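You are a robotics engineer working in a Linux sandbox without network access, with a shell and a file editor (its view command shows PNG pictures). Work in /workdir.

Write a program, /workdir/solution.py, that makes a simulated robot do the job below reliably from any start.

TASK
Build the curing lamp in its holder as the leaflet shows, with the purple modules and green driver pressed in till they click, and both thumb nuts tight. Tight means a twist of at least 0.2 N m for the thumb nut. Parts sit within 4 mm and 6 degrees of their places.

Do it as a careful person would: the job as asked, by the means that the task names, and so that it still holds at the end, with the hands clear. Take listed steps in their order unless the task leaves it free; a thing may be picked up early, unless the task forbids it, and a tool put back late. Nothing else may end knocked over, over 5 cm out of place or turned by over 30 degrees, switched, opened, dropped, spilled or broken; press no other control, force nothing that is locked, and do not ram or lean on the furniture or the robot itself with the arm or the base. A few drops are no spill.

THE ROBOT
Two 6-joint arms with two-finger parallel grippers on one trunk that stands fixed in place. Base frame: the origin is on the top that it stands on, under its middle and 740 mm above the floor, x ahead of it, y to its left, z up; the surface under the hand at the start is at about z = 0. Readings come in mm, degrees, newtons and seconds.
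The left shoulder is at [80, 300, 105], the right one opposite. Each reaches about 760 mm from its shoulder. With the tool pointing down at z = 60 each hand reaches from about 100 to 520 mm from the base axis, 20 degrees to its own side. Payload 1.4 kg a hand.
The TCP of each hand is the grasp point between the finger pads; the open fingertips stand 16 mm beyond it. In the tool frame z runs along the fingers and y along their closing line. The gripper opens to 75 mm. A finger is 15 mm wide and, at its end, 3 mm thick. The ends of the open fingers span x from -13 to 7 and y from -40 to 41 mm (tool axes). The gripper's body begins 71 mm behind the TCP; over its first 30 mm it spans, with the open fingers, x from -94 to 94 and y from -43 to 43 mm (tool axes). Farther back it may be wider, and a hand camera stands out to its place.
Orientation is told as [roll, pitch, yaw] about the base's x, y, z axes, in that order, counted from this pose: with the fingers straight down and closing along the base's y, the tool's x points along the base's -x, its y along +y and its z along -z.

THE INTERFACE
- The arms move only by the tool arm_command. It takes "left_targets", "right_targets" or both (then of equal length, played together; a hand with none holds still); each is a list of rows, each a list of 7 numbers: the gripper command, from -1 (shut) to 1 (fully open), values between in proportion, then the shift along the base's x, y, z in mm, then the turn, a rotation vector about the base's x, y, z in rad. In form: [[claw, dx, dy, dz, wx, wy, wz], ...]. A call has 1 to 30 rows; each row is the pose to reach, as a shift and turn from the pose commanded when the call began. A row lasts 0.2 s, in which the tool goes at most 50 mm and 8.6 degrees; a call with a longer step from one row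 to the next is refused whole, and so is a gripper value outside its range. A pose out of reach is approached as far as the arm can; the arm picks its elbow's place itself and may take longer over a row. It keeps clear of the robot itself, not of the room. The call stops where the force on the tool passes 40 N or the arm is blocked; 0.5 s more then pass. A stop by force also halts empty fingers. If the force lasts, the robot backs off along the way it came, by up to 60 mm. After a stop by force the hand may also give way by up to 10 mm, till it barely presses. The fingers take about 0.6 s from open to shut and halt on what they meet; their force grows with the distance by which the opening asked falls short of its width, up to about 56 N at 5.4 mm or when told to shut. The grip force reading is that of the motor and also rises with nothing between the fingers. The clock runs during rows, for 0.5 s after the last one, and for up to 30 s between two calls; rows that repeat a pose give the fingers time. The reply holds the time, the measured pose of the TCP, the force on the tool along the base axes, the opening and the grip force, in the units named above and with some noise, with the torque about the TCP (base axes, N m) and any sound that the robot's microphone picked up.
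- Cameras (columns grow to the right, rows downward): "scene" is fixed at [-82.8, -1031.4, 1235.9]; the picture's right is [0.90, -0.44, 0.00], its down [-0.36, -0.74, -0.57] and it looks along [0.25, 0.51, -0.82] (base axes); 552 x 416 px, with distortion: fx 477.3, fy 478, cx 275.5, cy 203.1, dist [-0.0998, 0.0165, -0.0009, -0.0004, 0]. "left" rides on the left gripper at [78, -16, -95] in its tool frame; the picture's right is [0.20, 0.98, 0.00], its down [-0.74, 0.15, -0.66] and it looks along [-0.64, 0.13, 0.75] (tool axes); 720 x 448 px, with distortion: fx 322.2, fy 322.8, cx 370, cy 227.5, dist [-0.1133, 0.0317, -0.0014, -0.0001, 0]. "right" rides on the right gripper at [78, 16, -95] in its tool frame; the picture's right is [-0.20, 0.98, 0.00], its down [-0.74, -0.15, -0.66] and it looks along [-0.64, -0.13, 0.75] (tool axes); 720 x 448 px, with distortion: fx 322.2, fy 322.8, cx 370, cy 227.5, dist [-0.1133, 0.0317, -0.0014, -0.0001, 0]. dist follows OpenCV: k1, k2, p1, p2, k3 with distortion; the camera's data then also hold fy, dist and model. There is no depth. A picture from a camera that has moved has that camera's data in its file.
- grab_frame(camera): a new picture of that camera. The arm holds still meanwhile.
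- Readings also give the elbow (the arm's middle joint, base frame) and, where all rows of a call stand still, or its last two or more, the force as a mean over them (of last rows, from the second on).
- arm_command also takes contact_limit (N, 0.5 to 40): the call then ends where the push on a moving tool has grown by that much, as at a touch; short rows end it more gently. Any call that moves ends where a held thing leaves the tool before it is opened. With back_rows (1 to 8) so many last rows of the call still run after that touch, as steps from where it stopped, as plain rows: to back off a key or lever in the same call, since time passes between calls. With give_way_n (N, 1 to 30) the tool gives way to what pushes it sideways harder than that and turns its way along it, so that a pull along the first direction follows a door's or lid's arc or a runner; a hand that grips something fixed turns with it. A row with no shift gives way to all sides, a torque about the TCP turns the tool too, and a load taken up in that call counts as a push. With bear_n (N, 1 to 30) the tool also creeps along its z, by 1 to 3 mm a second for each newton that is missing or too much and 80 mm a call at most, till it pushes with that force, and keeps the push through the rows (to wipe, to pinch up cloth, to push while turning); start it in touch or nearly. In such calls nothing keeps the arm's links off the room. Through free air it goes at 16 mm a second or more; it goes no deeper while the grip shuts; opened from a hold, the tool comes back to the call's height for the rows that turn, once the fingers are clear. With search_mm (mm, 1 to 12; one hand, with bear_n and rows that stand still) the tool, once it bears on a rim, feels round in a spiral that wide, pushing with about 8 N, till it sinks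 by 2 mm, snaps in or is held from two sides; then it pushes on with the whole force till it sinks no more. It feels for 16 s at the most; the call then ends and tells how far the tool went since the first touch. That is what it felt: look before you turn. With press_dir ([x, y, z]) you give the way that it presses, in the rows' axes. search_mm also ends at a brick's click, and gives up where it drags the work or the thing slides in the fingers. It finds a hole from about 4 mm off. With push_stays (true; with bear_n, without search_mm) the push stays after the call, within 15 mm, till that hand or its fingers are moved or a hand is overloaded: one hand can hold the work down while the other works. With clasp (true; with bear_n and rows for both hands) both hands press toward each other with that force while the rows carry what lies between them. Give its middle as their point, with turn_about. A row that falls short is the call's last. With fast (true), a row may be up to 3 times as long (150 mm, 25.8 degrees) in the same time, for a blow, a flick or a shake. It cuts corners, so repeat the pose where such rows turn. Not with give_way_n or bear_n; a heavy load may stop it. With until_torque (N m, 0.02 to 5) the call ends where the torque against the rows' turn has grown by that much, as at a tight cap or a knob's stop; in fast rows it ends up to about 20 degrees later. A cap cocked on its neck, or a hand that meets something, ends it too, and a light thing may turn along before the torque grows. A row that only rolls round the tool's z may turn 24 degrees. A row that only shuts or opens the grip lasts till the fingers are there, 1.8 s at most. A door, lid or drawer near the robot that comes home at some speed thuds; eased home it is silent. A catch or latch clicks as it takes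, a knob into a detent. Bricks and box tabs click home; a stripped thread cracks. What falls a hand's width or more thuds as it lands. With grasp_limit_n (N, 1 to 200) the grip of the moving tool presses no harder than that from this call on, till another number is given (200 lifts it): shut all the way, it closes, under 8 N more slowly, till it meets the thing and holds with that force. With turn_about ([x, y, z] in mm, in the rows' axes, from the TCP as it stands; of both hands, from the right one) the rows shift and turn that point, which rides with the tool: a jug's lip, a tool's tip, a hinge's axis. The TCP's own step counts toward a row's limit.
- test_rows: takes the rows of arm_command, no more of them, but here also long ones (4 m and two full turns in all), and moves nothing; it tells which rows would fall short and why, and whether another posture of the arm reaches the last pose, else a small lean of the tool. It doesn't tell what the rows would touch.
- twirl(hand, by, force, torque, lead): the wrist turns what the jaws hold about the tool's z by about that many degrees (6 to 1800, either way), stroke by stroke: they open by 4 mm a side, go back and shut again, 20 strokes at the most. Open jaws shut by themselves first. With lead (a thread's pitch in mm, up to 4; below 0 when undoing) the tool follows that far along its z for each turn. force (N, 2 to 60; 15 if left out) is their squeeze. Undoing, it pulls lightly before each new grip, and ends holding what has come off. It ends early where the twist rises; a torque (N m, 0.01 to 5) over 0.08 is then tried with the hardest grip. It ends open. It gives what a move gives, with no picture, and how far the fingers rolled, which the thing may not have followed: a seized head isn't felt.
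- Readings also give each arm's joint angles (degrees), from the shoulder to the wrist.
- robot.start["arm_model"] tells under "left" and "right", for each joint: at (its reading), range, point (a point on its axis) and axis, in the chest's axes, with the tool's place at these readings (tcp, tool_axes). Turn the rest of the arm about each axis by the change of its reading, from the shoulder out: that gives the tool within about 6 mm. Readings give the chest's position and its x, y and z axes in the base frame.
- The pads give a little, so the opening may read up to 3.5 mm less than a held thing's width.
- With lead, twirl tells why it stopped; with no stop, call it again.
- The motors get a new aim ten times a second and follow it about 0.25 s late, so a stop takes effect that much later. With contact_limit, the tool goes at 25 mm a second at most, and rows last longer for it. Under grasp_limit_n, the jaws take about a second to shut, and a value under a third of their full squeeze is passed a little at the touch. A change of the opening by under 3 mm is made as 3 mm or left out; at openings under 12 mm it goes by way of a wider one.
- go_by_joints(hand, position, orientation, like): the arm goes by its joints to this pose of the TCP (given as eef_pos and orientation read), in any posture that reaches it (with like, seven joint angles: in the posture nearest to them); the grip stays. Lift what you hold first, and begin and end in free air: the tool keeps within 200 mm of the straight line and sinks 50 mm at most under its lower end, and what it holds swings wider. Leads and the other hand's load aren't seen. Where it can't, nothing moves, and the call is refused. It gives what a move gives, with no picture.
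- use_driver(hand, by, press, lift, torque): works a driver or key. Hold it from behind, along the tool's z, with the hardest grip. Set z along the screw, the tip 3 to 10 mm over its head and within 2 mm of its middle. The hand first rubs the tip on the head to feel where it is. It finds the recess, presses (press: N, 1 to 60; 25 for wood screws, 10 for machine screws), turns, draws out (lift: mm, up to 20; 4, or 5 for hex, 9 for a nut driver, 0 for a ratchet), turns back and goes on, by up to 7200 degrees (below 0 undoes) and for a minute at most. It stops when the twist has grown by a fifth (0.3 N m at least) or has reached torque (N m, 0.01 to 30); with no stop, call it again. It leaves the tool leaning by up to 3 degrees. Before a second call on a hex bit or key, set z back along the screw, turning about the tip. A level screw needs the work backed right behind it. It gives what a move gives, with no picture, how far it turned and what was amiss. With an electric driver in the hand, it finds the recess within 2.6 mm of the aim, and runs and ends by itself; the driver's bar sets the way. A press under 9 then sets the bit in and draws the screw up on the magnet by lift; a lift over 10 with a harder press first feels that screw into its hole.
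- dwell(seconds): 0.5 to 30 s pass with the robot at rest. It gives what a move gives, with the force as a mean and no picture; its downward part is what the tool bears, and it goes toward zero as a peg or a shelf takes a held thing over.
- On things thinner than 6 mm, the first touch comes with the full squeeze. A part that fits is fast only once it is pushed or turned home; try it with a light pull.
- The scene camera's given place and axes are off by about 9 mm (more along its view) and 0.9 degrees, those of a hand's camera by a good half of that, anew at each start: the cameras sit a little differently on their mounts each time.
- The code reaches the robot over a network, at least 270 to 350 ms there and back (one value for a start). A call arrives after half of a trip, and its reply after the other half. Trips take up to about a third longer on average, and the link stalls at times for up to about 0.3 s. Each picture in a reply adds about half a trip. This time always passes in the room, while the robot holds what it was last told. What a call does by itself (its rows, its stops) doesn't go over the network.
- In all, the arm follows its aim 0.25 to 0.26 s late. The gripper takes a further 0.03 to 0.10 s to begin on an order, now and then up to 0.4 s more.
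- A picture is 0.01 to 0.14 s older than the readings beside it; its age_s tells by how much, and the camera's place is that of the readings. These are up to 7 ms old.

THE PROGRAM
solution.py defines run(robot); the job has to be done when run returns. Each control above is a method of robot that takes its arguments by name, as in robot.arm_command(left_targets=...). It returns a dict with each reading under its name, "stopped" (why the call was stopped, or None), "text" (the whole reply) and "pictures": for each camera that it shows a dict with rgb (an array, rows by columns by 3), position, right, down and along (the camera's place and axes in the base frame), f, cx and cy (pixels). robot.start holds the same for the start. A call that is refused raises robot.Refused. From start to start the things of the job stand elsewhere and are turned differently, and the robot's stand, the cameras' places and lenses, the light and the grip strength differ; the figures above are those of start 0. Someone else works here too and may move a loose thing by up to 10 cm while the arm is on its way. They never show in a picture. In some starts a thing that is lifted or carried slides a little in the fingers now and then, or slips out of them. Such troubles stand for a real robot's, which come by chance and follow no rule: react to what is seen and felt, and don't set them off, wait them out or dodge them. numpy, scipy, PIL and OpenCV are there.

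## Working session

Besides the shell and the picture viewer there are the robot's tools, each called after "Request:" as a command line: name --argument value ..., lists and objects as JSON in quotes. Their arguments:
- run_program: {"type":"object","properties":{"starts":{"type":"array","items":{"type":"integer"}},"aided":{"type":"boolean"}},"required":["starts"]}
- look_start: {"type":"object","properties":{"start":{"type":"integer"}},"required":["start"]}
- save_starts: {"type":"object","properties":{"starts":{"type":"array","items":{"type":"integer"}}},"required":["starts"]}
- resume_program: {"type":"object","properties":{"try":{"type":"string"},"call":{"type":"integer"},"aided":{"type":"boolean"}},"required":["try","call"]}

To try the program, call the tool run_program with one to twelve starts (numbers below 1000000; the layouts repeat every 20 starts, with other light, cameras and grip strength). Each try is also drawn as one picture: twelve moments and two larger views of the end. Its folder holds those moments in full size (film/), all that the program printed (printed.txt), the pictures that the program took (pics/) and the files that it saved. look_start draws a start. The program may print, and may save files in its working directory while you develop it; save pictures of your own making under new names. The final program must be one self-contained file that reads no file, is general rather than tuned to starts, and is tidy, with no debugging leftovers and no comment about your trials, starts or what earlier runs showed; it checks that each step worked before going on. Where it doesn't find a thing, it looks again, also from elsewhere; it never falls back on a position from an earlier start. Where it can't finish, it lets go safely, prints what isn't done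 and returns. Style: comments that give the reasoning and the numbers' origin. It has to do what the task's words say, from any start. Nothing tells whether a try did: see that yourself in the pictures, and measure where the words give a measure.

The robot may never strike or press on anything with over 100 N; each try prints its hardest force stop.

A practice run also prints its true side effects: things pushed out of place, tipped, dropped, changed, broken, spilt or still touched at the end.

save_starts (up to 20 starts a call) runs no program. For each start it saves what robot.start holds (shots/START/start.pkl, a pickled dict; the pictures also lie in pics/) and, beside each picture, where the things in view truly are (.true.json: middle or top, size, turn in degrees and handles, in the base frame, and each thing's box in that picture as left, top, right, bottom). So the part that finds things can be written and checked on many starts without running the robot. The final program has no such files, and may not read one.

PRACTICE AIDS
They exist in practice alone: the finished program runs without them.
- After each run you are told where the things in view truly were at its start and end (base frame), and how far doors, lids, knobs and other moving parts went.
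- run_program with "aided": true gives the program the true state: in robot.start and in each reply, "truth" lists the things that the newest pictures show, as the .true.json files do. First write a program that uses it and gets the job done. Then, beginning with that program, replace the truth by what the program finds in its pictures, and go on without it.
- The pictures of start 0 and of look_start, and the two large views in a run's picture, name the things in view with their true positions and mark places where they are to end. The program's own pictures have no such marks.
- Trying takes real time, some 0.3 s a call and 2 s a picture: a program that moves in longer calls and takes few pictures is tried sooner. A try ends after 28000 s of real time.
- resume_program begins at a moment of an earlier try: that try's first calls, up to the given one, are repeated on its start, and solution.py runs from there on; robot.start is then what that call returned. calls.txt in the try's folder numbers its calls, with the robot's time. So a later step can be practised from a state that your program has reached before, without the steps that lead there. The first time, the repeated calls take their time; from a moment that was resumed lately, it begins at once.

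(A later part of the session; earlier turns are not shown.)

```bash
cd /workdir/src && cat f_view.py g_plan.py h_find.py
```

```text
# ---------------------------------------------------------------------------
# Views from the hand cameras, and the calibration that they give
# ---------------------------------------------------------------------------

LAMP, BASE, HOLDER, CAMERA = lamp_shape(holder=True), lamp_shape(holder=False), holder_shape(), camera_shape()


class View:
    """A picture and the arm's state when it was taken."""

    PITCH = 1.5                               # mm a cell in maps of the table
    BENCH = ((40, 560), (-900, 640))          # x and y of all that the hands can reach

    def __init__(self, arm, data):
        self.arm, self.picture = arm, Picture(data)
        self.joints, self.opening = arm.joints, round(arm['grip_width'], 1)
        self.held = [(arm.load.shape, arm.load.grip)] if arm.load else []

    def camera(self):
        return self.arm.pose(self.joints) @ self.arm.mount()

    def hand_covers(self):
        tool = inverse(self.arm.mount())
        return [(hand_shape(self.opening), tool)] + [(shape, tool @ grip) for shape, grip in self.held]

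    def covers(self, things):
        back = inverse(self.camera())
        return self.hand_covers() + [(thing.shape, back @ thing.pose) for thing in things]

    @cached_property
    def clear(self):
        """Pixels that the hand and its load leave free."""
        columns, rows = self.picture.size
        rays = self.picture.rays(np.stack(np.meshgrid(np.arange(2, columns, 4), np.arange(2, rows, 4)), axis=-1))
        hidden = np.zeros(rays.shape[:2], bool)
        for shape, pose in self.hand_covers():
            back = inverse(pose)
            hidden |= shape.blocks(back[:3, 3], apply(back, 300 * rays.reshape(-1, 3)), margin=1.5).reshape(hidden.shape)
        return cv2.resize((~hidden).astype(np.float32), (columns, rows), interpolation=cv2.INTER_NEAREST)

    def from_above(self, image, height):
        """The image laid onto a level plane: the map, which of its cells were seen, and their places."""
        x, y = np.meshgrid(*(np.arange(*ends, self.PITCH) for ends in self.BENCH))
        places = np.stack([x, y, np.full(x.shape, height)], axis=-1)
        points = apply(inverse(self.camera()), places)
        pixels = self.picture.pixels(points)
        seen = self.picture.inside(pixels) & (points[..., 2] > 15) & (sample(self.clear, pixels) > 0.5)
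        left, top, width, depth = cv2.boundingRect(seen.astype(np.uint8))
        window = np.s_[top:top + depth + 1, left:left + width + 1]
        return sample(image, pixels[window]), seen[window], places[window]


def mean_over(values, seen, region):
    """Mean of the seen cells in a region round each cell, and the share of it that was seen."""
    region = region.astype(np.float32) / region.sum()
    share = cv2.filter2D(seen.astype(np.float32), -1, region, borderType=cv2.BORDER_CONSTANT)
    return cv2.filter2D(values * seen, -1, region, borderType=cv2.BORDER_CONSTANT) / (share + 1e-4), share


def ring(inner, outer):
    offsets = View.PITCH * np.arange(-int(outer / View.PITCH), int(outer / View.PITCH) + 1)
    radius = np.hypot(*np.meshgrid(offsets, offsets))
    return (radius >= inner) & (radius <= outer)


def peaks(score, least, apart, most):
    """Indices of the highest cells, at least so many mm apart."""
    size = 2 * int(apart / View.PITCH) + 1
    cells = np.argwhere((score > least) & (score == cv2.dilate(score, np.ones((size, size)))))
    return [tuple(cell) for cell in cells[np.argsort(-score[tuple(cells.T)])][:most]]


def find_fingers(view):
    """The tool's frame as the camera sees it, which tells how the camera sits on the hand."""
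    shape, pose = finger_shape(view.opening), inverse(view.arm.seat)
    for spans, pitches, gap in (((16, 16, 24), (1.5, 1.5, 4), 5), ((2, 2, 5), (0.5, 0.5, 1), 2.5)):
        pose = view.picture.slide(shape, pose, [], lattice(spans, pitches), gap)[1]
    return Fit(view.picture, shape, inverse(view.arm.seat), Calibration.MOUNT, start=pose)


def find_lamp(view):
    """The empty base, by the row of three black rings on its bright top. Needs no calibration."""
    tone, seen, places = view.from_above(view.picture.tone.mean(axis=2), DECK + 2)
    (inside, _), (band, share), (outside, _) = (mean_over(tone, seen, ring(*radii))
                                                for radii in ((0, 10), (12.5, 16), (19, 23)))
    score = (np.minimum(inside, outside) - band) * (share > 0.8)
    rings = [places[cell] for cell in peaks(score, 0.3, 15, 12)]
    camera, fits = view.camera(), []
    for first, middle, last in permutations(rings, 3):
        scale = 80 / np.linalg.norm(last - first)
        if 0.8 < scale < 1.25 and np.linalg.norm((first + last) / 2 - middle) < 4:
            # A row that looks too short is farther away than was thought.
            place = camera[:3, 3] + scale * (middle - camera[:3, 3])
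            yaw = bearing(last - first) - 90
            pose = start = inverse(camera) @ upright(place, yaw) @ frame(-at(0, MIDDLE, DECK + 2))
            for reach in (4, 9):
                fit = Fit(view.picture, LAMP, pose, (15, 15, 15, 4, 4, 4), view.hand_covers(), reach, start)
                start = fit.pose
            fits.append(fit)
    return max(fits, key=lambda fit: fit.share, default=None)


class Calibration:
    """Both arms' errors and the lamp's pose, by least squares over all views of the lamp.

    The readings are some degrees off, mostly through constant errors of the
    joints. The lamp is fixed and its shape is known, so it serves as the gauge.
    """

    # Standard deviations, mm and degrees.
    FOOT = (4, 4, 3, 0.8, 0.8, 0.8)
    JOINTS = (2,) * 6
    MOUNT = (6, 6, 6, 0.4, 0.4, 0.4)
    SLACK = np.array([0.15, 0.08, 0.08, 0.1, 0.12, 0.1])  # what differs from one view to the next
    ON_TABLE = (500, 500, 0.1, 0.02, 0.02, 90)

    def __init__(self, arms):
        self.arms, self.lamp = arms, None
        self.fingers, self.sightings = [], []

    def add_lamp(self, view, fit):
        if self.lamp is None:
            pose = view.camera() @ fit.pose
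            self.lamp = upright(pose[:3, 3] * [1, 1, 0], yaw_of(pose))
        self.sightings.append((view.arm, view.joints, fit))
        for _ in range(5):
            if self.adjust() < 0.3:
                break

    def add_fingers(self, view, fit):
        self.fingers.append((view.arm, fit))
        for _ in range(3):
            self.adjust()

    def columns(self, arm):
        return 6 + 18 * self.arms.index(arm) + np.arange(18)

    def weigh(self, arm, joints, fit):
        """A sighting's slopes by the unknowns, its information and its pull."""
        *links, tool = arm.frames(joints)
        camera, back = tool @ arm.mount(), inverse(self.lamp)
        hinges = np.stack([carry(back @ link)[:, 3:] @ axis for link, axis in zip(links, Linkage.AXES)], axis=1)
        slope = np.c_[np.eye(6), -carry(back @ arm.base() @ frame(arm.linkage.foot)), -hinges, -carry(back @ camera)]
        blur = np.linalg.inv(np.eye(6) + fit.information @ (hinges * self.SLACK ** 2) @ hinges.T)
        pull = blur @ (fit.pull - fit.information @ step_of(inverse(camera @ fit.pose) @ self.lamp))
        return slope, blur @ fit.information, pull

    def adjust(self):
        """One Gauss-Newton step; returns its size."""
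        lamp = np.eye(4) if self.lamp is None else self.lamp
        level = step_of(inverse(upright(lamp[:3, 3] * [1, 1, 0], yaw_of(lamp))) @ lamp)
        weights = 1 / np.array(self.ON_TABLE + (self.FOOT + self.JOINTS + self.MOUNT) * 2) ** 2
        normal, total = np.diag(weights), -weights * np.concatenate([level] + [arm.errors for arm in self.arms])
        terms = []
        for arm, fit in self.fingers:
            pull = fit.pull - fit.information @ step_of(inverse(arm.mount() @ fit.pose))
            terms.append((self.columns(arm)[12:], -carry(arm.mount()), fit.information, pull))
        for arm, joints, fit in self.sightings:
            terms.append((np.r_[:6, self.columns(arm)], *self.weigh(arm, joints, fit)))
        for columns, slope, information, pull in terms:
            normal[np.ix_(columns, columns)] += slope.T @ information @ slope
            total[columns] += slope.T @ pull
        step = np.linalg.solve(normal, total)
        for arm in self.arms:
            arm.errors = arm.errors + step[self.columns(arm)]
        if self.lamp is not None:
            self.lamp = self.lamp @ nudge(step[:6])
        return np.abs(step).max()


# ---------------------------------------------------------------------------
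# Kinds of part, and the choice of arm and grasp
# ---------------------------------------------------------------------------


class Kind:
    """What the job needs to know of a kind of part.

    size: along x, y and z. colour: weights whose sum is lower on its top than round it.
    tip: height of the fingertips over the foot in a grasp, so that they clear what the
    part goes into. guide: height over its seat at which that begins to guide it.
    grasps: yaws of the hand to the part, none if it is round.
    """

    def __init__(self, name, shape, size, colour, tip, guide, grasps=(), squeeze=200):
        self.name, self.shape, self.size, self.colour = name, shape, np.array(size, float), colour
        self.tip, self.guide, self.squeeze = tip, guide, squeeze
        self.round, self.grasps = not grasps, grasps or (0,)
        self.turns = range(0, 360, 15 if self.round else 180)  # all look alike


MODULE = Kind('light module', module_shape(), (24, 24, 14), PURPLE, 8, 3.5)
DRIVER = Kind('driver', driver_shape(), (44, 26, 36), GREEN, 16, 4.6, (0, 90))
REFLECTOR = Kind('reflector', reflector_shape(), (33, 33, 28), BRIGHT, 14, 9.5, squeeze=30)
HOUSING = Kind('housing', housing_shape(), (50, 184, 56), DARK, 15, STUD_TOP - DECK, (90,))
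LENS = Kind('rod lens', lens_shape(), (20, 135, 20), BRIGHT, 4.5, 18.75, (90,))
HOOD = Kind('hood', hood_shape(), (50, 184, 24), ORANGE, 7, 22, (90,))
NUT = Kind('thumb nut', nut_shape(), (26, 26, 16), GOLD, 7, 2)


# The leaflet's steps: the kind of part and its seat, along the base and up.
STEPS = ([(MODULE, y, DECK) for y in SOCKETS] + [(DRIVER, DRIVER_SOCKET, DECK)]
         + [(REFLECTOR, y, 50.5) for y in SOCKETS]
         + [(HOUSING, MIDDLE, DECK), (LENS, MIDDLE, 82), (HOOD, MIDDLE, 83)]
         + [(NUT, y, STUD_TOP - 0.5) for y in STUDS])


class Thing:
    def __init__(self, shape, pose):
        self.shape, self.pose = shape, pose


class Part(Thing):
    """A part, and from how far it was seen. grip is its pose in the tool's frame while it is held."""

    def __init__(self, kind, pose, seen_from=0.0):
        super().__init__(kind.shape, pose)
        self.kind, self.seen_from, self.grip = kind, seen_from, None


class Grasp:
    """The tool's pose in a part's frame. The hand may lean about the closing line, which adds reach."""

    def __init__(self, kind, yaw, lean):
        self.kind, self.lean = kind, lean
        self.width = kind.size[0 if yaw else 1]
        self.opening = min(self.width + 18, 75)
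        # The part's axis passes the middle of the pads' share of it, 10 mm from the tips at most.
        pose = hand_at(0 * Z, yaw, lean)
        pads = apply(pose, (0, 0, 16 - min(kind.size[2] - kind.tip, 20) / 2))
        self.pose = shifted(pose, at(-pads[0], -pads[1], kind.tip - apply(pose, (6.2, 0, 16))[2]))


def clearance(tool, opening, things):
    """Least distance of the hand and its camera from the things, and from the table."""
    hand, back = hand_shape(opening), inverse(tool)
    least = min(20, apply(tool, CAMERA.points)[:, 2].min() - 20)
    tips = apply(tool, hand.points[hand.points[:, 2] > 0])
    for thing in things:
        points = apply(back @ thing.pose, thing.shape.points)
        points = points[(np.abs(points[:, 0]) < 130) & (np.abs(points[:, 1]) < 90)]
        if len(points):
            least = min(least, hand.distance(points).min(), CAMERA.distance(points).min(),
                        thing.shape.distance(apply(inverse(thing.pose), tips)).min())
    return least


def effort(arm, tool, opening, lift, things):
    """A cost for holding a part in this pose: infinite where the hand can't be, high where it is tight."""
    postures = [arm.solve(shifted(tool, height * Z)) for height in (0, lift)]
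    room = min(arm.linkage.room(joints) for joints in postures)
    # Nearer than this to the swivel, the hand or its camera would meet the arm's own foot.
    inner = np.linalg.norm((apply(tool, [(0, 0, 0), (100, 0, -90), (-90, 0, -90)]) - arm.linkage.foot)[:, :2], axis=1)
    if room < 2 or inner.min() < 90:
        return np.inf
    gap = clearance(tool, opening, things)
    if gap < 1.5:
        return np.inf
    return 30 / gap + 10 / room + 200 / (inner.min() - 80) + abs(postures[0][5]) / 100


def easiest(arm, pose, grasp, opening, lift, things):
    """The best of a part's equivalent poses for this grasp, with its cost."""
    poses = [pose @ upright(0 * Z, yaw) for yaw in grasp.kind.turns]
    costs = [effort(arm, turned @ grasp.pose, opening, lift, things) for turned in poses]
    return min(costs), poses[np.argmin(costs)]


class Transfer:
    """One way to take a part from where it stands to a goal."""

    def __init__(self, arm, grasp, part, goal, guide, things):
        self.arm, self.grasp, self.part, self.goal = arm, grasp, part, None
        self.cost, self.origin = easiest(arm, part.pose, grasp, grasp.opening, 15, things)
        if self.cost < np.inf:
            cost, self.goal = easiest(arm, goal, grasp, grasp.width + 10, guide + 6, things)
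            self.cost += cost + (grasp.lean / 8) ** 2


def best_transfer(arms, part, goal, guide, things):
    ways = [Transfer(arm, Grasp(part.kind, yaw, lean), part, goal, guide, things)
            for arm in arms for yaw in part.kind.grasps for lean in range(0, 31, 6)]
    return min(ways, key=lambda way: way.cost)


# ---------------------------------------------------------------------------
# Finding the parts
# ---------------------------------------------------------------------------


SIGHT = 480  # mm; farther off, the small parts are under 20 pixels wide


def patch(kind, yaw):
    """For the map cells round a part: how far each is outside its outline, and on which side of its length."""
    cells = int((np.linalg.norm(kind.size[:2]) / 2 + 8) / View.PITCH)
    offsets = np.stack(np.meshgrid(*[View.PITCH * np.arange(-cells, cells + 1)] * 2), axis=-1) @ turn(Z * yaw * DEG)[:2, :2]
    if kind.round:
        return np.linalg.norm(offsets, axis=-1) - kind.size[0] / 2, offsets[..., 0] > 0
    return (np.abs(offsets) - kind.size[:2] / 2).max(axis=-1), offsets[..., 0] > 0


def suggest(view, kind, lamp, dbg=False):
    """Poses at which the picture has a patch of the part's colour and outline."""
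    foot = TRAY_FLOOR + (8 if kind is LENS else 0)  # the lens lies in its cradle
    top = foot + kind.size[2] * (1 if kind.round else 0.6)
    tone, seen, places = view.from_above(view.picture.tone @ kind.colour.astype(np.float32), top)
    eye, back = view.camera()[:3, 3], inverse(lamp.pose)
    wanted = seen & (np.linalg.norm(places - eye, axis=-1) < SIGHT) & (places[..., 0] < 480)  # short of the leaflet
    wanted[wanted] = ~HOLDER.blocks(apply(back, eye), apply(back, places[wanted]))
    yaws, scores = range(0, 1 if kind.round else 180, 15), []
    for yaw in yaws:
        outside, side = patch(kind, yaw)
        depth = 2.5 if kind is REFLECTOR else 10  # only a reflector's rim is sure to be bright
        core, share = mean_over(tone, seen, (outside <= 0) & (outside > -depth))
        bands = [mean_over(tone, seen, (outside > 2) & (outside < 8) & half)[0] for half in (side, ~side)]
        scores.append(((np.minimum(*bands) if kind is LENS else np.mean(bands, axis=0)) - core) * (share > 0.7) * wanted)
    best = np.argmax(scores, axis=0)
    if dbg: return [(np.max(scores,axis=0)[cell],upright(places[cell] * [1, 1, 0] + foot * Z, yaws[best[cell]])) for cell in peaks(np.max(scores, axis=0), 0.1, 15, 8 if kind.round else 3)]  #DBG
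    return [upright(places[cell] * [1, 1, 0] + foot * Z, yaws[best[cell]])
            for cell in peaks(np.max(scores, axis=0), 0.1, 15, 8 if kind.round else 3)]


def refine(picture, kind, start, spread, covers, slack):
    """Fits a part's edges from a close start. slack: how far a long one may be off lengthwise."""
    fit = Fit(picture, kind.shape, start, spread, covers, 6)
    if kind.size[1] > 100:  # the long edges have outvoted the ends so far
        along = lattice((0, slack, 0), (1, 0.4, 1)) @ fit.pose[:3, :3].T
        fit = Fit(picture, kind.shape, picture.slide(kind.shape, fit.pose, covers, along, 1.5)[1], spread, covers, 3)
    return fit


def fit_standing(view, kind, pose, things, span, twist=0):
    """Fits a part that stands upright within span mm and twist degrees of a pose."""
    camera, covers = view.camera(), view.covers(things)
    pose, pitch = inverse(camera) @ pose, 0 if kind.round else 500 / kind.size[1]  # degrees for 4 mm at its ends
    for span, fineness, twist in ((span, 2, twist), (2, 0.7, pitch / 2)):
        shifts = lattice((span, span, 0), (fineness,) * 3) @ camera[:3, :3]
        yaws = lattice([twist], [pitch * fineness / 2])[:, 0] if pitch else [0]
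        pose = max((view.picture.slide(kind.shape, pose @ upright(0 * Z, yaw), covers, shifts, 1 + fineness) for yaw in yaws),
                   key=lambda tried: tried[0])[1]
    return refine(view.picture, kind, pose, (6, 6, 5, 1, 1, 0.01 if kind.round else 5), covers, 14)


def evidence(fit, picture):
    """The share of edges found, on that one of the part's four sides on which it is least."""
    if not fit.count:
        return 0.0
    along = unit(picture.pixels(apply(fit.pose, fit.place + Y)) - picture.pixels(apply(fit.pose, fit.place)))
    sides = np.round(np.arctan2(dot(fit.normal, along[:, ::-1] * [-1, 1]), dot(fit.normal, along)) / DEG / 90) % 4
    return min(fit.found[sides == side].sum() / ((sides == side).sum() + 1) for side in range(4))


def fit_held(view, part):
    """Fits the part in the hand. Between flat pads it can slide along them and swing about their closing line."""
    tool, covers = inverse(view.arm.mount()), view.hand_covers()[:1]
    shifts, tries = lattice((8, 0, 8), (1, 1, 1)) @ tool[:3, :3].T, []
    for swing in range(-12, 13, 4):
        swung = tool @ frame(8 * Z, turn(Y * swing * DEG)) @ frame(-8 * Z) @ part.grip
        contrast, pose = view.picture.slide(part.shape, swung, covers, shifts, 2)
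        moved = np.linalg.norm(pose[:3, 3] - swung[:3, 3])
        tries.append((contrast - 0.01 * moved - 0.01 * abs(swing), pose))
    across = np.abs(part.grip[1, :3])
    spread = np.r_[2.5 - 2 * across, 0.7 + 2 * across] * [1, 1, 1, 1, 1, 0.01 if part.kind.round else 1]
    return refine(view.picture, part.kind, max(tries, key=lambda tried: tried[0])[1], spread, covers, 8)


def level(pose):
    return upright(pose[:3, 3], yaw_of(pose))


def find_parts(view, kind, lamp):
    """The parts of a kind that stand on the trays or the table."""
    camera, parts = view.camera(), []
    for pose in suggest(view, kind):
        if pose[0, 3] > 490:  # beyond reach, where the leaflet shows drawings of the parts
            continue
        fit = fit_standing(view, kind, pose, [lamp], 6, 6)
        found = camera @ fit.pose
        note('find', kind.name, fit.share, fit.count, found, np.linalg.norm(fit.pose[:3, 3]))  #DBG
        if fit.share > 0.6 and fit.count > 30 and abs(found[2, 3] - pose[2, 3]) < 10:
            parts.append(Part(kind, level(found), np.linalg.norm(fit.pose[:3, 3])))
    return parts
```

```bash
cd /workdir/src && cat i_job.py xlib.py; cd ..; cat dev.py pv.py t6.py t7.py
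```

```text
# ---------------------------------------------------------------------------
# Bringing a held part home
# ---------------------------------------------------------------------------


class Trouble(Exception):
    """The job can't go on."""


class Fitting:
    """A held part on its way to a seat. The arm is a spring of about 0.8 N a mm, so pushes are set by depth."""

    def __init__(self, arm, anchor, goal):
        self.arm, self.anchor, self.kind = arm, anchor, arm.load.kind
        self.seat = inverse(anchor.pose) @ goal

    def tool(self, height, x=0.0, y=0.0):
        return self.anchor.pose @ frame((x, y, height)) @ self.seat @ inverse(self.arm.load.grip)

    def offset(self):
        """Of the part from its seat, in the anchor's axes."""
        return (inverse(self.anchor.pose) @ self.arm.pose() @ self.arm.load.grip - self.seat)[:3, 3]

    def height(self):
        return self.offset()[2]

    def circle(self, height, radius):
        """Rubs the part round on what holds it up, outward and back to the middle."""
        step = np.arange(28)
        radii = radius * np.minimum((step + 5) / 28, (27 - step) / 4)
        self.arm.creep([self.tool(height, r * np.cos(0.8 * i), r * np.sin(0.8 * i)) for i, r in zip(step, radii)])
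        say('circle', radius, self.offset())  #DBG

    def caught(self):
        """Whether something holds the part from the sides. A free one follows 6 of the 10 mm, a held one 2."""
        height, ends = self.height() - 4, []
        for y in (5, -5, 0):
            self.arm.go(self.tool(height, 0, y), 0.3)
            ends.append(self.offset()[1])
        say('caught', ends[0] - ends[1], self.offset())  #DBG
        return ends[0] - ends[1] < 3.5

    def lower(self, rest):
        """Eases the part down to the height at which it comes to rest, and searches where it is held up."""
        radii = [3, 5.5]
        if self.kind is LENS:  # its ends have little room, so it is worked to and fro on the way in
            self.arm.creep([self.tool(self.kind.guide + 0.5 - 0.4 * i, 0, 3 * np.sin(i * np.pi / 4) * min(1, (19 - i) / 4))
                            for i in range(20)])
        while self.arm.holds():
            height = self.height()
            aim = max(height - (9 if height > self.kind.guide - 2 else 14), -4)
            self.arm.creep([self.tool(h) for h in np.r_[np.linspace(height - 1, aim, 7), aim]])
            say('lower', round(aim, 1), self.offset(), self.arm['contact_force'])  #DBG
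            if self.height() > max(aim + 3.5, rest):
                if not radii:
                    break
                self.circle(self.height() - 6, radii.pop(0))
            if self.height() <= rest:
                return True
        return False

    def click(self):
        """Presses till the catch snaps, which takes about 15 N."""
        heard = False
        for depth in range(18, 43, 6):
            self.arm.go(self.tool(-depth), 0.2)
            heard = 'snap' in self.arm.link.reply['text']
            say('press', depth, heard, self.offset(), self.arm['contact_force'])  #DBG
            if heard or self.arm.astray or self.arm['contact_force'][2] > 28:
                break
        self.arm.go(self.tool(-3), 0.5)
        return heard

    def start_thread(self):
        """Sets a nut onto the chamfer of its stud, and turns it on under a light push."""
        self.arm.creep([self.tool(h) for h in np.r_[np.linspace(3, -5, 8), -5]])
        say('on stud', self.offset(), self.arm['contact_force'])  #DBG
        for radius in (0, 3.5, 5.5):
            if radius:
                self.circle(self.height() - 5, radius)
            if self.caught():
                height, path = self.height() - 4, []
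                for angle in range(0, 200, 5):
                    joints = self.arm.solve(self.anchor.pose @ frame(height * Z) @ self.seat @ upright(0 * Z, -angle)
                                            @ inverse(self.arm.load.grip))
                    if self.arm.linkage.room(joints) < 2:
                        break
                    path.append(joints)
                if path:
                    self.arm.follow(path, pace=2, fast=True)
                say('started', 5 * len(path), self.offset(), self.arm['moment'])  #DBG
                return True
        return False

    def insert(self):
        """Returns whether the part has gone in, and whether it is home."""
        if self.kind is NUT:
            return (self.start_thread(),) * 2
        if self.kind in (MODULE, DRIVER):
            inside = self.lower(2.6)
            if inside or self.arm.holds() and self.height() < self.kind.guide + 0.5 and self.caught():
                return True, self.click()
            return False, False
        return (self.lower(2.5),) * 2


# ---------------------------------------------------------------------------
# The job
# ---------------------------------------------------------------------------


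class Job:
    def __init__(self, robot):
        self.link = Link(robot)
        self.calibration = Calibration(self.link.arms)
        self.arms = []    # those that are calibrated
        self.lamp = None  # the base with all that is mounted on it
        self.loose = []
        self.steps = list(STEPS)

    def look(self, arm):
        return View(arm, self.link.robot.grab_frame(camera=arm.side)['pictures'][arm.side])

    def travel(self, arm, pose):
        for other in self.link.arms:
            if other is not arm:
                other.park()
        return arm.travel(pose)

    def look_from(self, arm, *vantage):
        self.travel(arm, arm.vantage(*vantage))
        return self.look(arm)

    # ----- Getting to know the robot and the table -----

    def calibrate(self, arm):
        """Finds the lamp with this arm's camera and views it from all round. Returns the views."""
        calibration, views = self.calibration, []
        vantages = [(azimuth, 180) for azimuth in (0, 40, -40, 70, -70)]
        if calibration.lamp is not None:
            way = calibration.lamp[:3, 3] - arm.linkage.foot
            vantages = [(bearing(way) + aside, np.clip(np.linalg.norm(way) - 220, 180, 380)) for aside in (0, 15, -15)]
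        for azimuth, radius in vantages:
            views.append(self.look_from(arm, azimuth, radius, 190, 10 + (radius - 180) / 15))
            fit = find_lamp(views[-1])
            say('first', arm.side, fit and (round(fit.share, 2), fit.count))  #DBG
            if fit and fit.share > 0.7:
                calibration.add_lamp(views[-1], fit)
                break
        else:
            return []
        # Near and far and to both sides, so that every joint's error shows. x stays short of the leaflet.
        for aside, radius, lean in ((-45, 200, 10), (-30, 440, 20), (30, 440, 20), (45, 200, 10)):
            azimuth = np.clip(bearing(calibration.lamp[:3, 3] - arm.linkage.foot) + aside, -70, 70)
            view = self.look_from(arm, azimuth, min(radius, 320 / np.cos(azimuth * DEG)), 165, lean, calibration.lamp[:3, 3])
            views.append(view)
            fit = find_lamp(view)
            if not fit or fit.share < 0.7:
                fit = Fit(view.picture, LAMP, inverse(view.camera()) @ calibration.lamp, (9, 9, 9, 2, 2, 2), view.hand_covers(), 14)
            say('cal', round(fit.share, 2), fit.count, step_of(inverse(calibration.lamp) @ view.camera() @ fit.pose))  #DBG
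            if fit.share > 0.7 and fit.count > 80:
                calibration.add_lamp(view, fit)
        self.arms.append(arm)
        return views

    def prepare(self):
        right, left = self.link.arms
        for arm in (right, left):
            view = View(arm, self.link.robot.start['pictures'][arm.side])
            self.calibration.add_fingers(view, find_fingers(view))
        views = []
        for arm in (right, left, right):  # an arm that didn't find the lamp may learn of it from the other
            if arm not in self.arms:
                views += self.calibrate(arm)
        if not self.arms:
            raise Trouble('the lamp base was not found')
        self.lamp = Thing(Assembly((BASE, np.eye(4))), self.calibration.lamp)
        for view in views:
            self.notice(view)

    def notice(self, view, kinds=None):
        """Enters the parts that a view shows; of two sightings of one part the nearer holds."""
        for kind in kinds or {step[0] for step in self.steps}:
            for new in find_parts(view, kind, self.lamp):
                same = [old for old in self.loose if old.kind is kind
                        and np.linalg.norm((old.pose - new.pose)[:2, 3]) < max(kind.size[1] * 0.9, 0.08 * new.seen_from)]
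                if all(new.seen_from < old.seen_from for old in same):
                    self.loose = [old for old in self.loose if old not in same] + [new]

    def known(self, kind):
        return [part for part in self.loose if part.kind is kind]

    def survey(self, kind):
        """Looks over the table till a part of this kind turns up."""
        for radius, height, lean in ((180, 190, 10), (300, 180, 15)):
            for arm in sorted(self.arms, key=lambda arm: arm.parked):
                for azimuth in (-70, -35, 0, 35, 70):
                    self.notice(self.look_from(arm, azimuth, radius, height, lean))
                    if self.known(kind):
                        return
        raise Trouble(f'no {kind.name} was found')

    def track_lamp(self, view, extra=()):
        """The base has a millimetre of play in its holder, and the calibration errs by as much."""
        fit = Fit(view.picture, self.lamp.shape, inverse(view.camera()) @ self.lamp.pose,
                  (1, 1, 0.7, 0.15, 0.15, 0.4), view.covers(extra), 4)
        say('lamp', round(fit.share, 2), fit.count, step_of(inverse(self.lamp.pose) @ view.camera() @ fit.pose))  #DBG
        if fit.count > 20:
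            self.lamp.pose = view.camera() @ fit.pose

    def things(self, but):
        return [self.lamp] + [part for part in self.loose if part is not but]

    # ----- Moving a part -----

    def plan(self, kind, goal):
        if not self.known(kind):
            self.survey(kind)
        ways = [best_transfer(self.arms, part, goal, kind.guide, self.things(part)) for part in self.known(kind)]
        return min(ways, key=lambda way: way.cost)

    def refit(self, view, part, span, twist):
        fit = fit_standing(view, part.kind, part.pose, [self.lamp], span, twist)
        say('refit', span, round(fit.share, 2), fit.count, step_of(inverse(part.pose) @ view.camera() @ fit.pose), (view.camera() @ fit.pose)[2, 3].round(1))  #DBG
        if fit.share > 0.55:
            part.pose, part.seen_from = level(view.camera() @ fit.pose), 0
        return fit.share > 0.55

    def pick(self, way):
        """Looks at the part from above and from close by, and takes it. Returns whether it is in the hand."""
        arm, part, kind = way.arm, way.part, way.part.kind
        part.pose = way.origin

        def tool(height):
            return shifted(part.pose @ way.grasp.pose, height * Z)

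        free = kind.size[2] - kind.tip  # the fingertips are over the part from this height on
        arm.opening = way.grasp.opening
        self.travel(arm, tool(free + 35) @ frame(X * kind.size[1] / 4))  # drawn back, to have both ends in view
        view = self.look(arm)
        mark('hover')  #DBG
        there = self.refit(view, part, 15, 6)
        if there:
            self.notice(view)
            if effort(arm, tool(0), arm.opening, 15, self.things(part)) == np.inf:
                return False
            arm.follow(arm.line(tool(free + 12)), arm.line(tool(10))[-1:])
            arm.creep([tool(height) for height in (7, 4, 4)])
            view = self.look(arm)
            mark('near')  #DBG
            there = self.refit(view, part, 3, 0)
        if there:
            arm.creep([tool(height) for height in (2, 0, 0)])
            if np.linalg.norm(step_of(inverse(tool(0)) @ arm.pose())) > 1.5:
                arm.settle(tool(0), 1)
            say('at grasp', step_of(inverse(tool(0)) @ arm.pose()))  #DBG
            arm.grip(0, grasp_limit_n=kind.squeeze)
            say('grip', arm['grip_width'], arm['grip_force'])  #DBG
            there = abs(arm['grip_width'] - way.grasp.width + 1) < 3
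        self.loose.remove(part)
        if not there:
            arm.grip(way.grasp.opening)
            self.notice(view, [kind])
            return False
        part.grip = inverse(arm.pose()) @ part.pose
        part.grip[1, 3] = 0  # the fingers have centred it
        arm.load, arm.width = part, arm['grip_width']
        self.check_grip(self.look(arm))
        mark('held')  #DBG
        return True

    def check_grip(self, view):
        part = view.arm.load
        fit = fit_held(view, part)
        grip = view.arm.mount() @ fit.pose
        say('in hand', round(fit.share, 2), fit.count, step_of(grip @ inverse(part.grip)), 'tip', apply(inverse(grip), 16 * Z)[2].round(1))  #DBG
        if fit.share > 0.45:
            part.grip = grip
            view.held = [(part.shape, grip)]

    def release(self, way):
        arm, part = way.arm, way.part
        part.pose, arm.load = arm.pose() @ part.grip, None
        arm.grip(min(way.grasp.width + 10, 75))
        arm.go(shifted(arm.pose(), (part.kind.size[2] + 20) * Z))

    def deliver(self, way):
        """Takes the held part to its seat and lets go of it. Returns whether it is home."""
        arm, part = way.arm, way.part
        fitting = Fitting(arm, self.lamp, way.goal)
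        for _ in range(4):
            self.travel(arm, fitting.tool(part.kind.guide + 8))
            if not arm.holds():
                break
            view = self.look(arm)
            mark('over')  #DBG
            self.check_grip(view)
            self.track_lamp(view)
            arm.settle(fitting.tool(part.kind.guide + 2.5))
            say('settled', fitting.offset())  #DBG
            inside, home = fitting.insert()
            if inside:
                self.release(way)
                if not home:
                    self.loose.append(part)
                return home
        if arm.holds():
            raise Trouble(f'the {part.kind.name} does not go in')
        say('LOST')  #DBG
        arm.load = None
        return False

    def seated(self, arm, part, seat):
        view = self.look(arm)
        mark('after')  #DBG
        self.track_lamp(view, [part])
        expected = inverse(view.camera()) @ self.lamp.pose @ seat
        fit = Fit(view.picture, part.shape, expected, (2, 2, 2, 2, 2, 0.01 if part.kind.round else 2), view.covers([self.lamp]), 6)
        say('seated', round(fit.share, 2), fit.count, step_of(inverse(expected) @ fit.pose), true_near(self.lamp.pose @ seat, part.kind))  #DBG
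        return True

    def mount(self, kind, seat):
        for _ in range(8):
            way = self.plan(kind, self.lamp.pose @ seat)
            say('==', kind.name, way.arm.side, 'lean', way.grasp.lean, 'cost', round(way.cost, 1), way.part.pose[:3, 3], 'known', len(self.loose), stamp())  #DBG
            if way.cost == np.inf:
                raise Trouble(f'the {kind.name} is out of reach')
            if self.pick(way) and self.deliver(way) and self.seated(way.arm, way.part, seat):
                return
        raise Trouble(f'the {kind.name} could not be mounted')

    # ----- The nuts -----

    def stroke(self, arm, pose, grasp):
        """The postures of the widest clockwise turn that the arm can give a nut."""
        tools = [pose @ upright(0 * Z, yaw) @ grasp.pose for yaw in range(0, 360, 5)]
        postures = sorted((arm.solve(tool) for tool in tools if effort(arm, tool, 36, 8, []) < np.inf), key=lambda joints: joints[5])
        gaps = np.flatnonzero(np.diff([joints[5] for joints in postures]) > 8) + 1
        return max(np.split(np.array(postures), gaps), key=len)

    def tighten(self, seat):
        """Runs a nut down in strokes of the wrist, and pulls it tight."""
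        pose = self.lamp.pose @ shifted(seat, -6 * Z)  # where it ends; the pads are long enough for all the way
        arm, grasp = max(((arm, Grasp(NUT, 0, lean)) for arm in self.arms for lean in (0, 6, 12, 18)),
                         key=lambda choice: len(self.stroke(choice[0], pose, choice[1])) - 1.5 * choice[1].lean)
        path = self.stroke(arm, pose, grasp)
        say('stroke', arm.side, grasp.lean, 5 * len(path), stamp())  #DBG
        if len(path) < 12:
            raise Trouble('a thumb nut is out of reach')
        arm.opening = 38
        self.travel(arm, shifted(arm.pose(path[0]), 25 * Z))
        arm.go(arm.pose(path[0]), 0.3)
        idle = []
        for _ in range(3000 // (5 * len(path))):  # 6 mm of a 1 mm thread take 2200 degrees
            arm.grip(0, grasp_limit_n=35)
            if abs(arm['grip_width'] - 25) > 3:
                raise Trouble('a thumb nut came off its stud')
            arm.follow(path, pace=3, fast=True)
            twist = arm['moment'][2]
            say('turned', twist, arm['contact_force'], arm['grip_width'], true_near(pose, NUT, self, arm))  #DBG
            arm.grip(36)
            arm.follow(path[::-1], pace=3, fast=True)
            if len(idle) > 2 and twist > np.median(idle) + 0.08 and self.pull_tight(arm, path, np.median(idle)):
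                arm.go(shifted(arm.pose(), 30 * Z))
                return
            idle.append(twist)
        raise Trouble('a thumb nut does not get tight')

    def pull_tight(self, arm, path, idle):
        """Turns on in small steps with the full grip till the twist is half as much again as is asked."""
        arm.grip(0, grasp_limit_n=200)
        twist = 0.0
        for joints in path[1:11]:
            arm.send(np.array([joints] * 2))
            twist = max(twist, arm['moment'][2] - idle)
            say('tight', round(twist, 2), arm['moment'][2], true_near(arm.pose(), NUT, self, arm))  #DBG
            if twist > 0.32:
                break
        arm.grip(36)
        arm.follow(path[:1])
        return twist > 0.26

    def build(self):
        if self.lamp is None:  #DBG
            self.prepare()  #DBG
        #FINAL self.prepare()
        while self.steps:
            save(self)  #DBG
            kind, y, z = self.steps[0]
            seat = frame((0, y, z))
            self.mount(kind, seat)
            if kind is NUT:
                self.tighten(seat)
                seat = shifted(seat, -5.5 * Z)
            self.lamp.shape.members.append((kind.shape, seat))
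            self.steps.pop(0)

    def withdraw(self):
        for arm in self.link.arms:
            if arm.load is None:
                arm.park()


def run(robot):
    robot = Spy(robot)  #DBG
    job = Job(robot)
    job = restore(job, robot)  #DBG
    try:
        job.build()
    except Trouble as trouble:
        print(f'Not done, as {trouble}:', ', '.join(step[0].name for step in job.steps))
    finally:  #DBG
        finish(job)  #DBG
    job.withdraw()
import pickle,io,os,time
np.set_printoptions(precision=1,suppress=True,linewidth=200)
LOG=[];CALLS=[0];SPY=[None];OUT=[]
KIND={'light module':MODULE,'reflector':REFLECTOR,'thumb nut':NUT,'driver block':DRIVER,'lamp housing':HOUSING,'glare hood':HOOD,'rod lens':LENS}
class Spy:
    def __init__(s,robot): s.r=robot;s.start=robot.start;s.Refused=robot.Refused;s.truth=robot.start.get('truth');SPY[0]=s;s.clock=0;s.job=None;LOG.append(('start',robot.start))
    def __getattr__(s,n):
        def f(**k):
            t=time.time();r=getattr(s.r,n)(**k);CALLS[0]+=1;s.clock=r.get('clock',s.clock)
            if r.get('truth'): s.truth=r['truth']
            LOG.append(('call',CALLS[0],n,k,{a:b for a,b in r.items() if a!='pictures'},time.time()-t))
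            extra=[l for l in r['text'].split('\n') if not l.startswith(('left','right','clock','chest'))]
            if extra and n!='grab_frame' and extra!=['heard: snap']: say('!!',CALLS[0],'|'.join(extra)[:200])
            if n=='grab_frame':
                j=s.job;a=j.link.arms[k['camera']=='left']
                LOG.append(['pic',a.side,'',dict(call=CALLS[0],reply={q:b for q,b in j.link.reply.items() if q!='pictures'},joints=a.joints.copy(),errors=a.errors.copy(),lamp=None if j.lamp is None else j.lamp.pose,done=len(STEPS)-len(j.steps),load=None if a.load is None else (a.load.kind.name,a.load.grip),loose=[(p.kind.name,p.pose) for p in j.loose]),r['pictures'][a.side],r.get('truth')])
            return r
        return f
def say(*a):
    with open('say.txt','a') as f: print(*[np.round(x,2) if isinstance(x,float) else np.array(x) if isinstance(x,list) and x and isinstance(x[0],float) else x for x in a],file=f)
def note(*a): LOG.append(('note',CALLS[0])+a)
def mark(tag): [l for l in LOG if l[0]=='pic'][-1][2]=tag
def stamp(): return f'call {CALLS[0]} t {SPY[0].clock} cpu {time.process_time():.0f}'
def true_near(pose,kind,job=None,arm=None):
    if SPY[0].truth is None: return ''
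    if job: job.look(arm)
    c=[k for k in SPY[0].truth if KIND.get(k['name']) is kind]
    if not c: return 'unseen'
    k=min(c,key=lambda k:np.linalg.norm(np.array(k['centre'][:2])-pose[:2,3]));return 'TRUE',k['centre'],k['yaw'],k['tilt'],k['foot_top_z'][0]
SHARED={n:globals()[n] for n in 'MODULE DRIVER REFLECTOR HOUSING LENS HOOD NUT BASE LAMP CAMERA'.split()}
SHARED.update({n+'.shape':k.shape for n,k in list(SHARED.items())[:7]})
def save(job):
    class P(pickle.Pickler):
        def persistent_id(s,o):
            if isinstance(o,Spy): return 'robot'
            if isinstance(o,type) and globals().get(o.__name__) is o and o.__module__==Spy.__module__: return o.__name__
            for n,v in SHARED.items():
                if v is o: return n
    with open(f's{CALLS[0]}.pkl','wb') as f: P(f).dump((CALLS[0],job))
def restore(job,robot):
    if RESUME:
        class U(pickle.Unpickler):
            def persistent_load(s,p): return robot if p=='robot' else SHARED.get(p) or globals()[p]
        CALLS[0],job=U(open(RESUME,'rb')).load()
    robot.job=job;return job
def finish(job):
    LOG.append(('end',[a.errors for a in job.link.arms],job.calibration.lamp))
    pickle.dump(LOG,open('log.pkl','wb'));print('left',len(job.steps),stamp())
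import pickle,json,glob,sys,time
def note(*a): pass
say=mark=note
for _f in 'a_geom b_shape c_parts d_picture e_arm e_arm2 f_view g_plan h_find'.split(): exec(compile(open(f'/workdir/src/{_f}.py').read(),_f,'exec'))
from mont import mont
np.set_printoptions(precision=2,suppress=True,linewidth=200)
class Fake:
    def __init__(s,start): s.start=start
KIND={'light module':MODULE,'reflector':REFLECTOR,'thumb nut':NUT,'driver block':DRIVER,'lamp housing':HOUSING,'glare hood':HOOD,'rod lens':LENS}
KIND.update({k.name:k for k in list(KIND.values())})
def truepose(k): return upright((*k['centre'][:2],0 if k['name']=='finned lamp base' else k['foot_top_z'][0]),k['yaw']+(0 if k['name']=='rod lens' else 90))
def log(run): return pickle.load(open(glob.glob(f'/workdir/runs/{run}*')[-1]+'/log.pkl','rb'))
def views(run,final=True):
    L=log(run);start=L[0][1]
    if 'arm_model' not in start or len(start.get('pictures',{}))<3: start=log(L[-1][3])[0][1]
    link=Link(Fake(start));V=[]
    for a,e in zip(link.arms,L[-1][1]): a.errors=e
    for l in L:
        if l[0]!='pic': continue
        d=l[3];link.reply=d['reply'];a=link.arms[l[1]=='left'];a.joints=d['joints'];a.load=None
        if d['load']: a.load=Part(KIND[d['load'][0]],None);a.load.grip=d['load'][1]
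        v=View(a,l[4]);v.tag,v.truth,v.d,v.part,v.call=l[2],l[5],d,a.load,d['call']
        v.lamp=Thing(Assembly((BASE,np.eye(4)),*[(k.shape,frame((0,y,z-5.5*(k is NUT)))) for k,y,z in STEPS[:d['done']]]),L[-1][2] if d['lamp'] is None else d['lamp'])
        v.kind=STEPS[min(d['done'],11)][0];V.append(v)
    return V
def draw(v,fits=(),box=(0,0,720,448),sc=1,shapes=()):
    im=cv2.resize((255*(v.picture.rgb[box[1]:box[3],box[0]:box[2],::-1]/255)**.75).astype(np.uint8),None,fx=sc,fy=sc,interpolation=cv2.INTER_CUBIC)
    def dots(P,cols):
        for p,c in zip(P,cols): cv2.circle(im,tuple(np.round(((p-box[:2]+.5)*sc-.5)*8).astype(int)),8,c,-1,cv2.LINE_AA,3)
    for f in fits:
        if f.count: dots(v.picture.pixels(apply(f.pose,f.place)),[(0,255,0) if ok else (0,0,255) for ok in f.found])
    for s,p in shapes:
        P=v.picture.outline(s,p,[])[1];dots(P,[(0,255,255)]*len(P))
    return im
from dev import *
run,tags=sys.argv[1:3];cols=int(sys.argv[3]) if len(sys.argv)>3 else 3
V=[v for v in views(run) if v.tag in tags.split(',') or str(v.call) in tags.split(',')]
box=eval(sys.argv[4]) if len(sys.argv)>4 else (160,20,580,320);sc=float(sys.argv[5]) if len(sys.argv)>5 else 1
mont([draw(v,(),box,sc) for v in V],'v/a.png',cols,labels=[f'{v.call} {v.tag}' for v in V])
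from dev import *
from multiprocessing import Pool
def one(run):
    V=[v for v in views(run) if v.tag in('','hover') and v.part is None and v.d['done']<11];out=[];t0=time.time()
    T0=json.load(open('layouts.json'))[str(int(run.split('start')[1])%20)]
    Lp=[k for k in T0 if k['name']=='finned lamp base'][0];M=log(run)[-1][2]@inverse(truepose(Lp))
    for v in V:
        for kind in {s[0] for s in STEPS[v.d['done']:]}:
            P=[M@truepose(k) for k in (v.truth or T0) if KIND.get(k['name']) is kind and k['foot_top_z'][0]<20];hit=set()
            for sc,pose in suggest(v,kind,v.lamp,True):
                if pose[0,3]>490: continue
                f=fit_standing(v,kind,pose,[v.lamp],*((6,0) if kind.round else (10,90) if kind is DRIVER else (24,15)));new=v.camera()@f.pose
                if not f.count: continue
                d=[np.linalg.norm((new-p)[:2,3]) for p in P]+[999];j=np.argmin(d)
                vis=len(f.place)/len(kind.shape.seen_from(inverse(f.pose)[:3,3])[0]);con=v.picture.slide(kind.shape,f.pose,v.covers([v.lamp]),np.zeros((1,3)),2)[0]
                dy=wrap(yaw_of(new)-yaw_of(P[j]),180)*(not kind.round) if j<len(P) else 0;dist=np.linalg.norm(f.pose[:3,3])
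                ok=d[j]<10+.04*dist and abs(dy)<8
                out.append((run,v.call,kind.name,ok,sc,f.share,vis,evidence(f,v.picture),d[j],dy,new[2,3],*new[:2,3],dist))
                if ok: hit.add(j)
            for j,p in enumerate(P):
                q=inverse(v.camera())@p;n=len(v.picture.outline(kind.shape,q,v.covers([v.lamp]))[0])/len(kind.shape.seen_from(inverse(q)[:3,3])[0])
                if n>.85 and j not in hit and np.linalg.norm(q[:3,3])<460: out.append((run,v.call,kind.name,None,n,*p[:2,3],np.linalg.norm(q[:3,3])))
    print(run,len(V),round(time.time()-t0,1))
    return out
if __name__=='__main__':
    R=sum(Pool(2).map(one,sys.argv[1:]),[])
    pickle.dump(R,open('det.pkl','wb'))
from dev import *
R=pickle.load(open('det.pkl','rb'));far=float(sys.argv[1])
for kind in (MODULE,DRIVER,REFLECTOR,HOUSING,LENS,HOOD,NUT):
    K=[r for r in R if r[2]==kind.name and r[-1]<far];A=np.array([r[4:] for r in K if r[3]])
    q=lambda x:np.percentile(x,[0,5,25,50,100])
    print(kind.name,len(A),sum(r[3] is not None and not r[3] for r in K),'missed',[(r[0][4:],r[1],int(r[-1])) for r in K if r[3] is None][:9])
    if len(A): print('  T score',q(A[:,0]),'share',q(A[:,1]),'vis',q(A[:,2]),'con',q(A[:,3]))
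    F=[r for r in K if r[3] is not None and not r[3] and r[6]>.6];F.sort(key=lambda r:-r[5]-r[7])
    for r in F[:4]: print('   F',r[0][4:],r[1],np.array(r[4:]))
```

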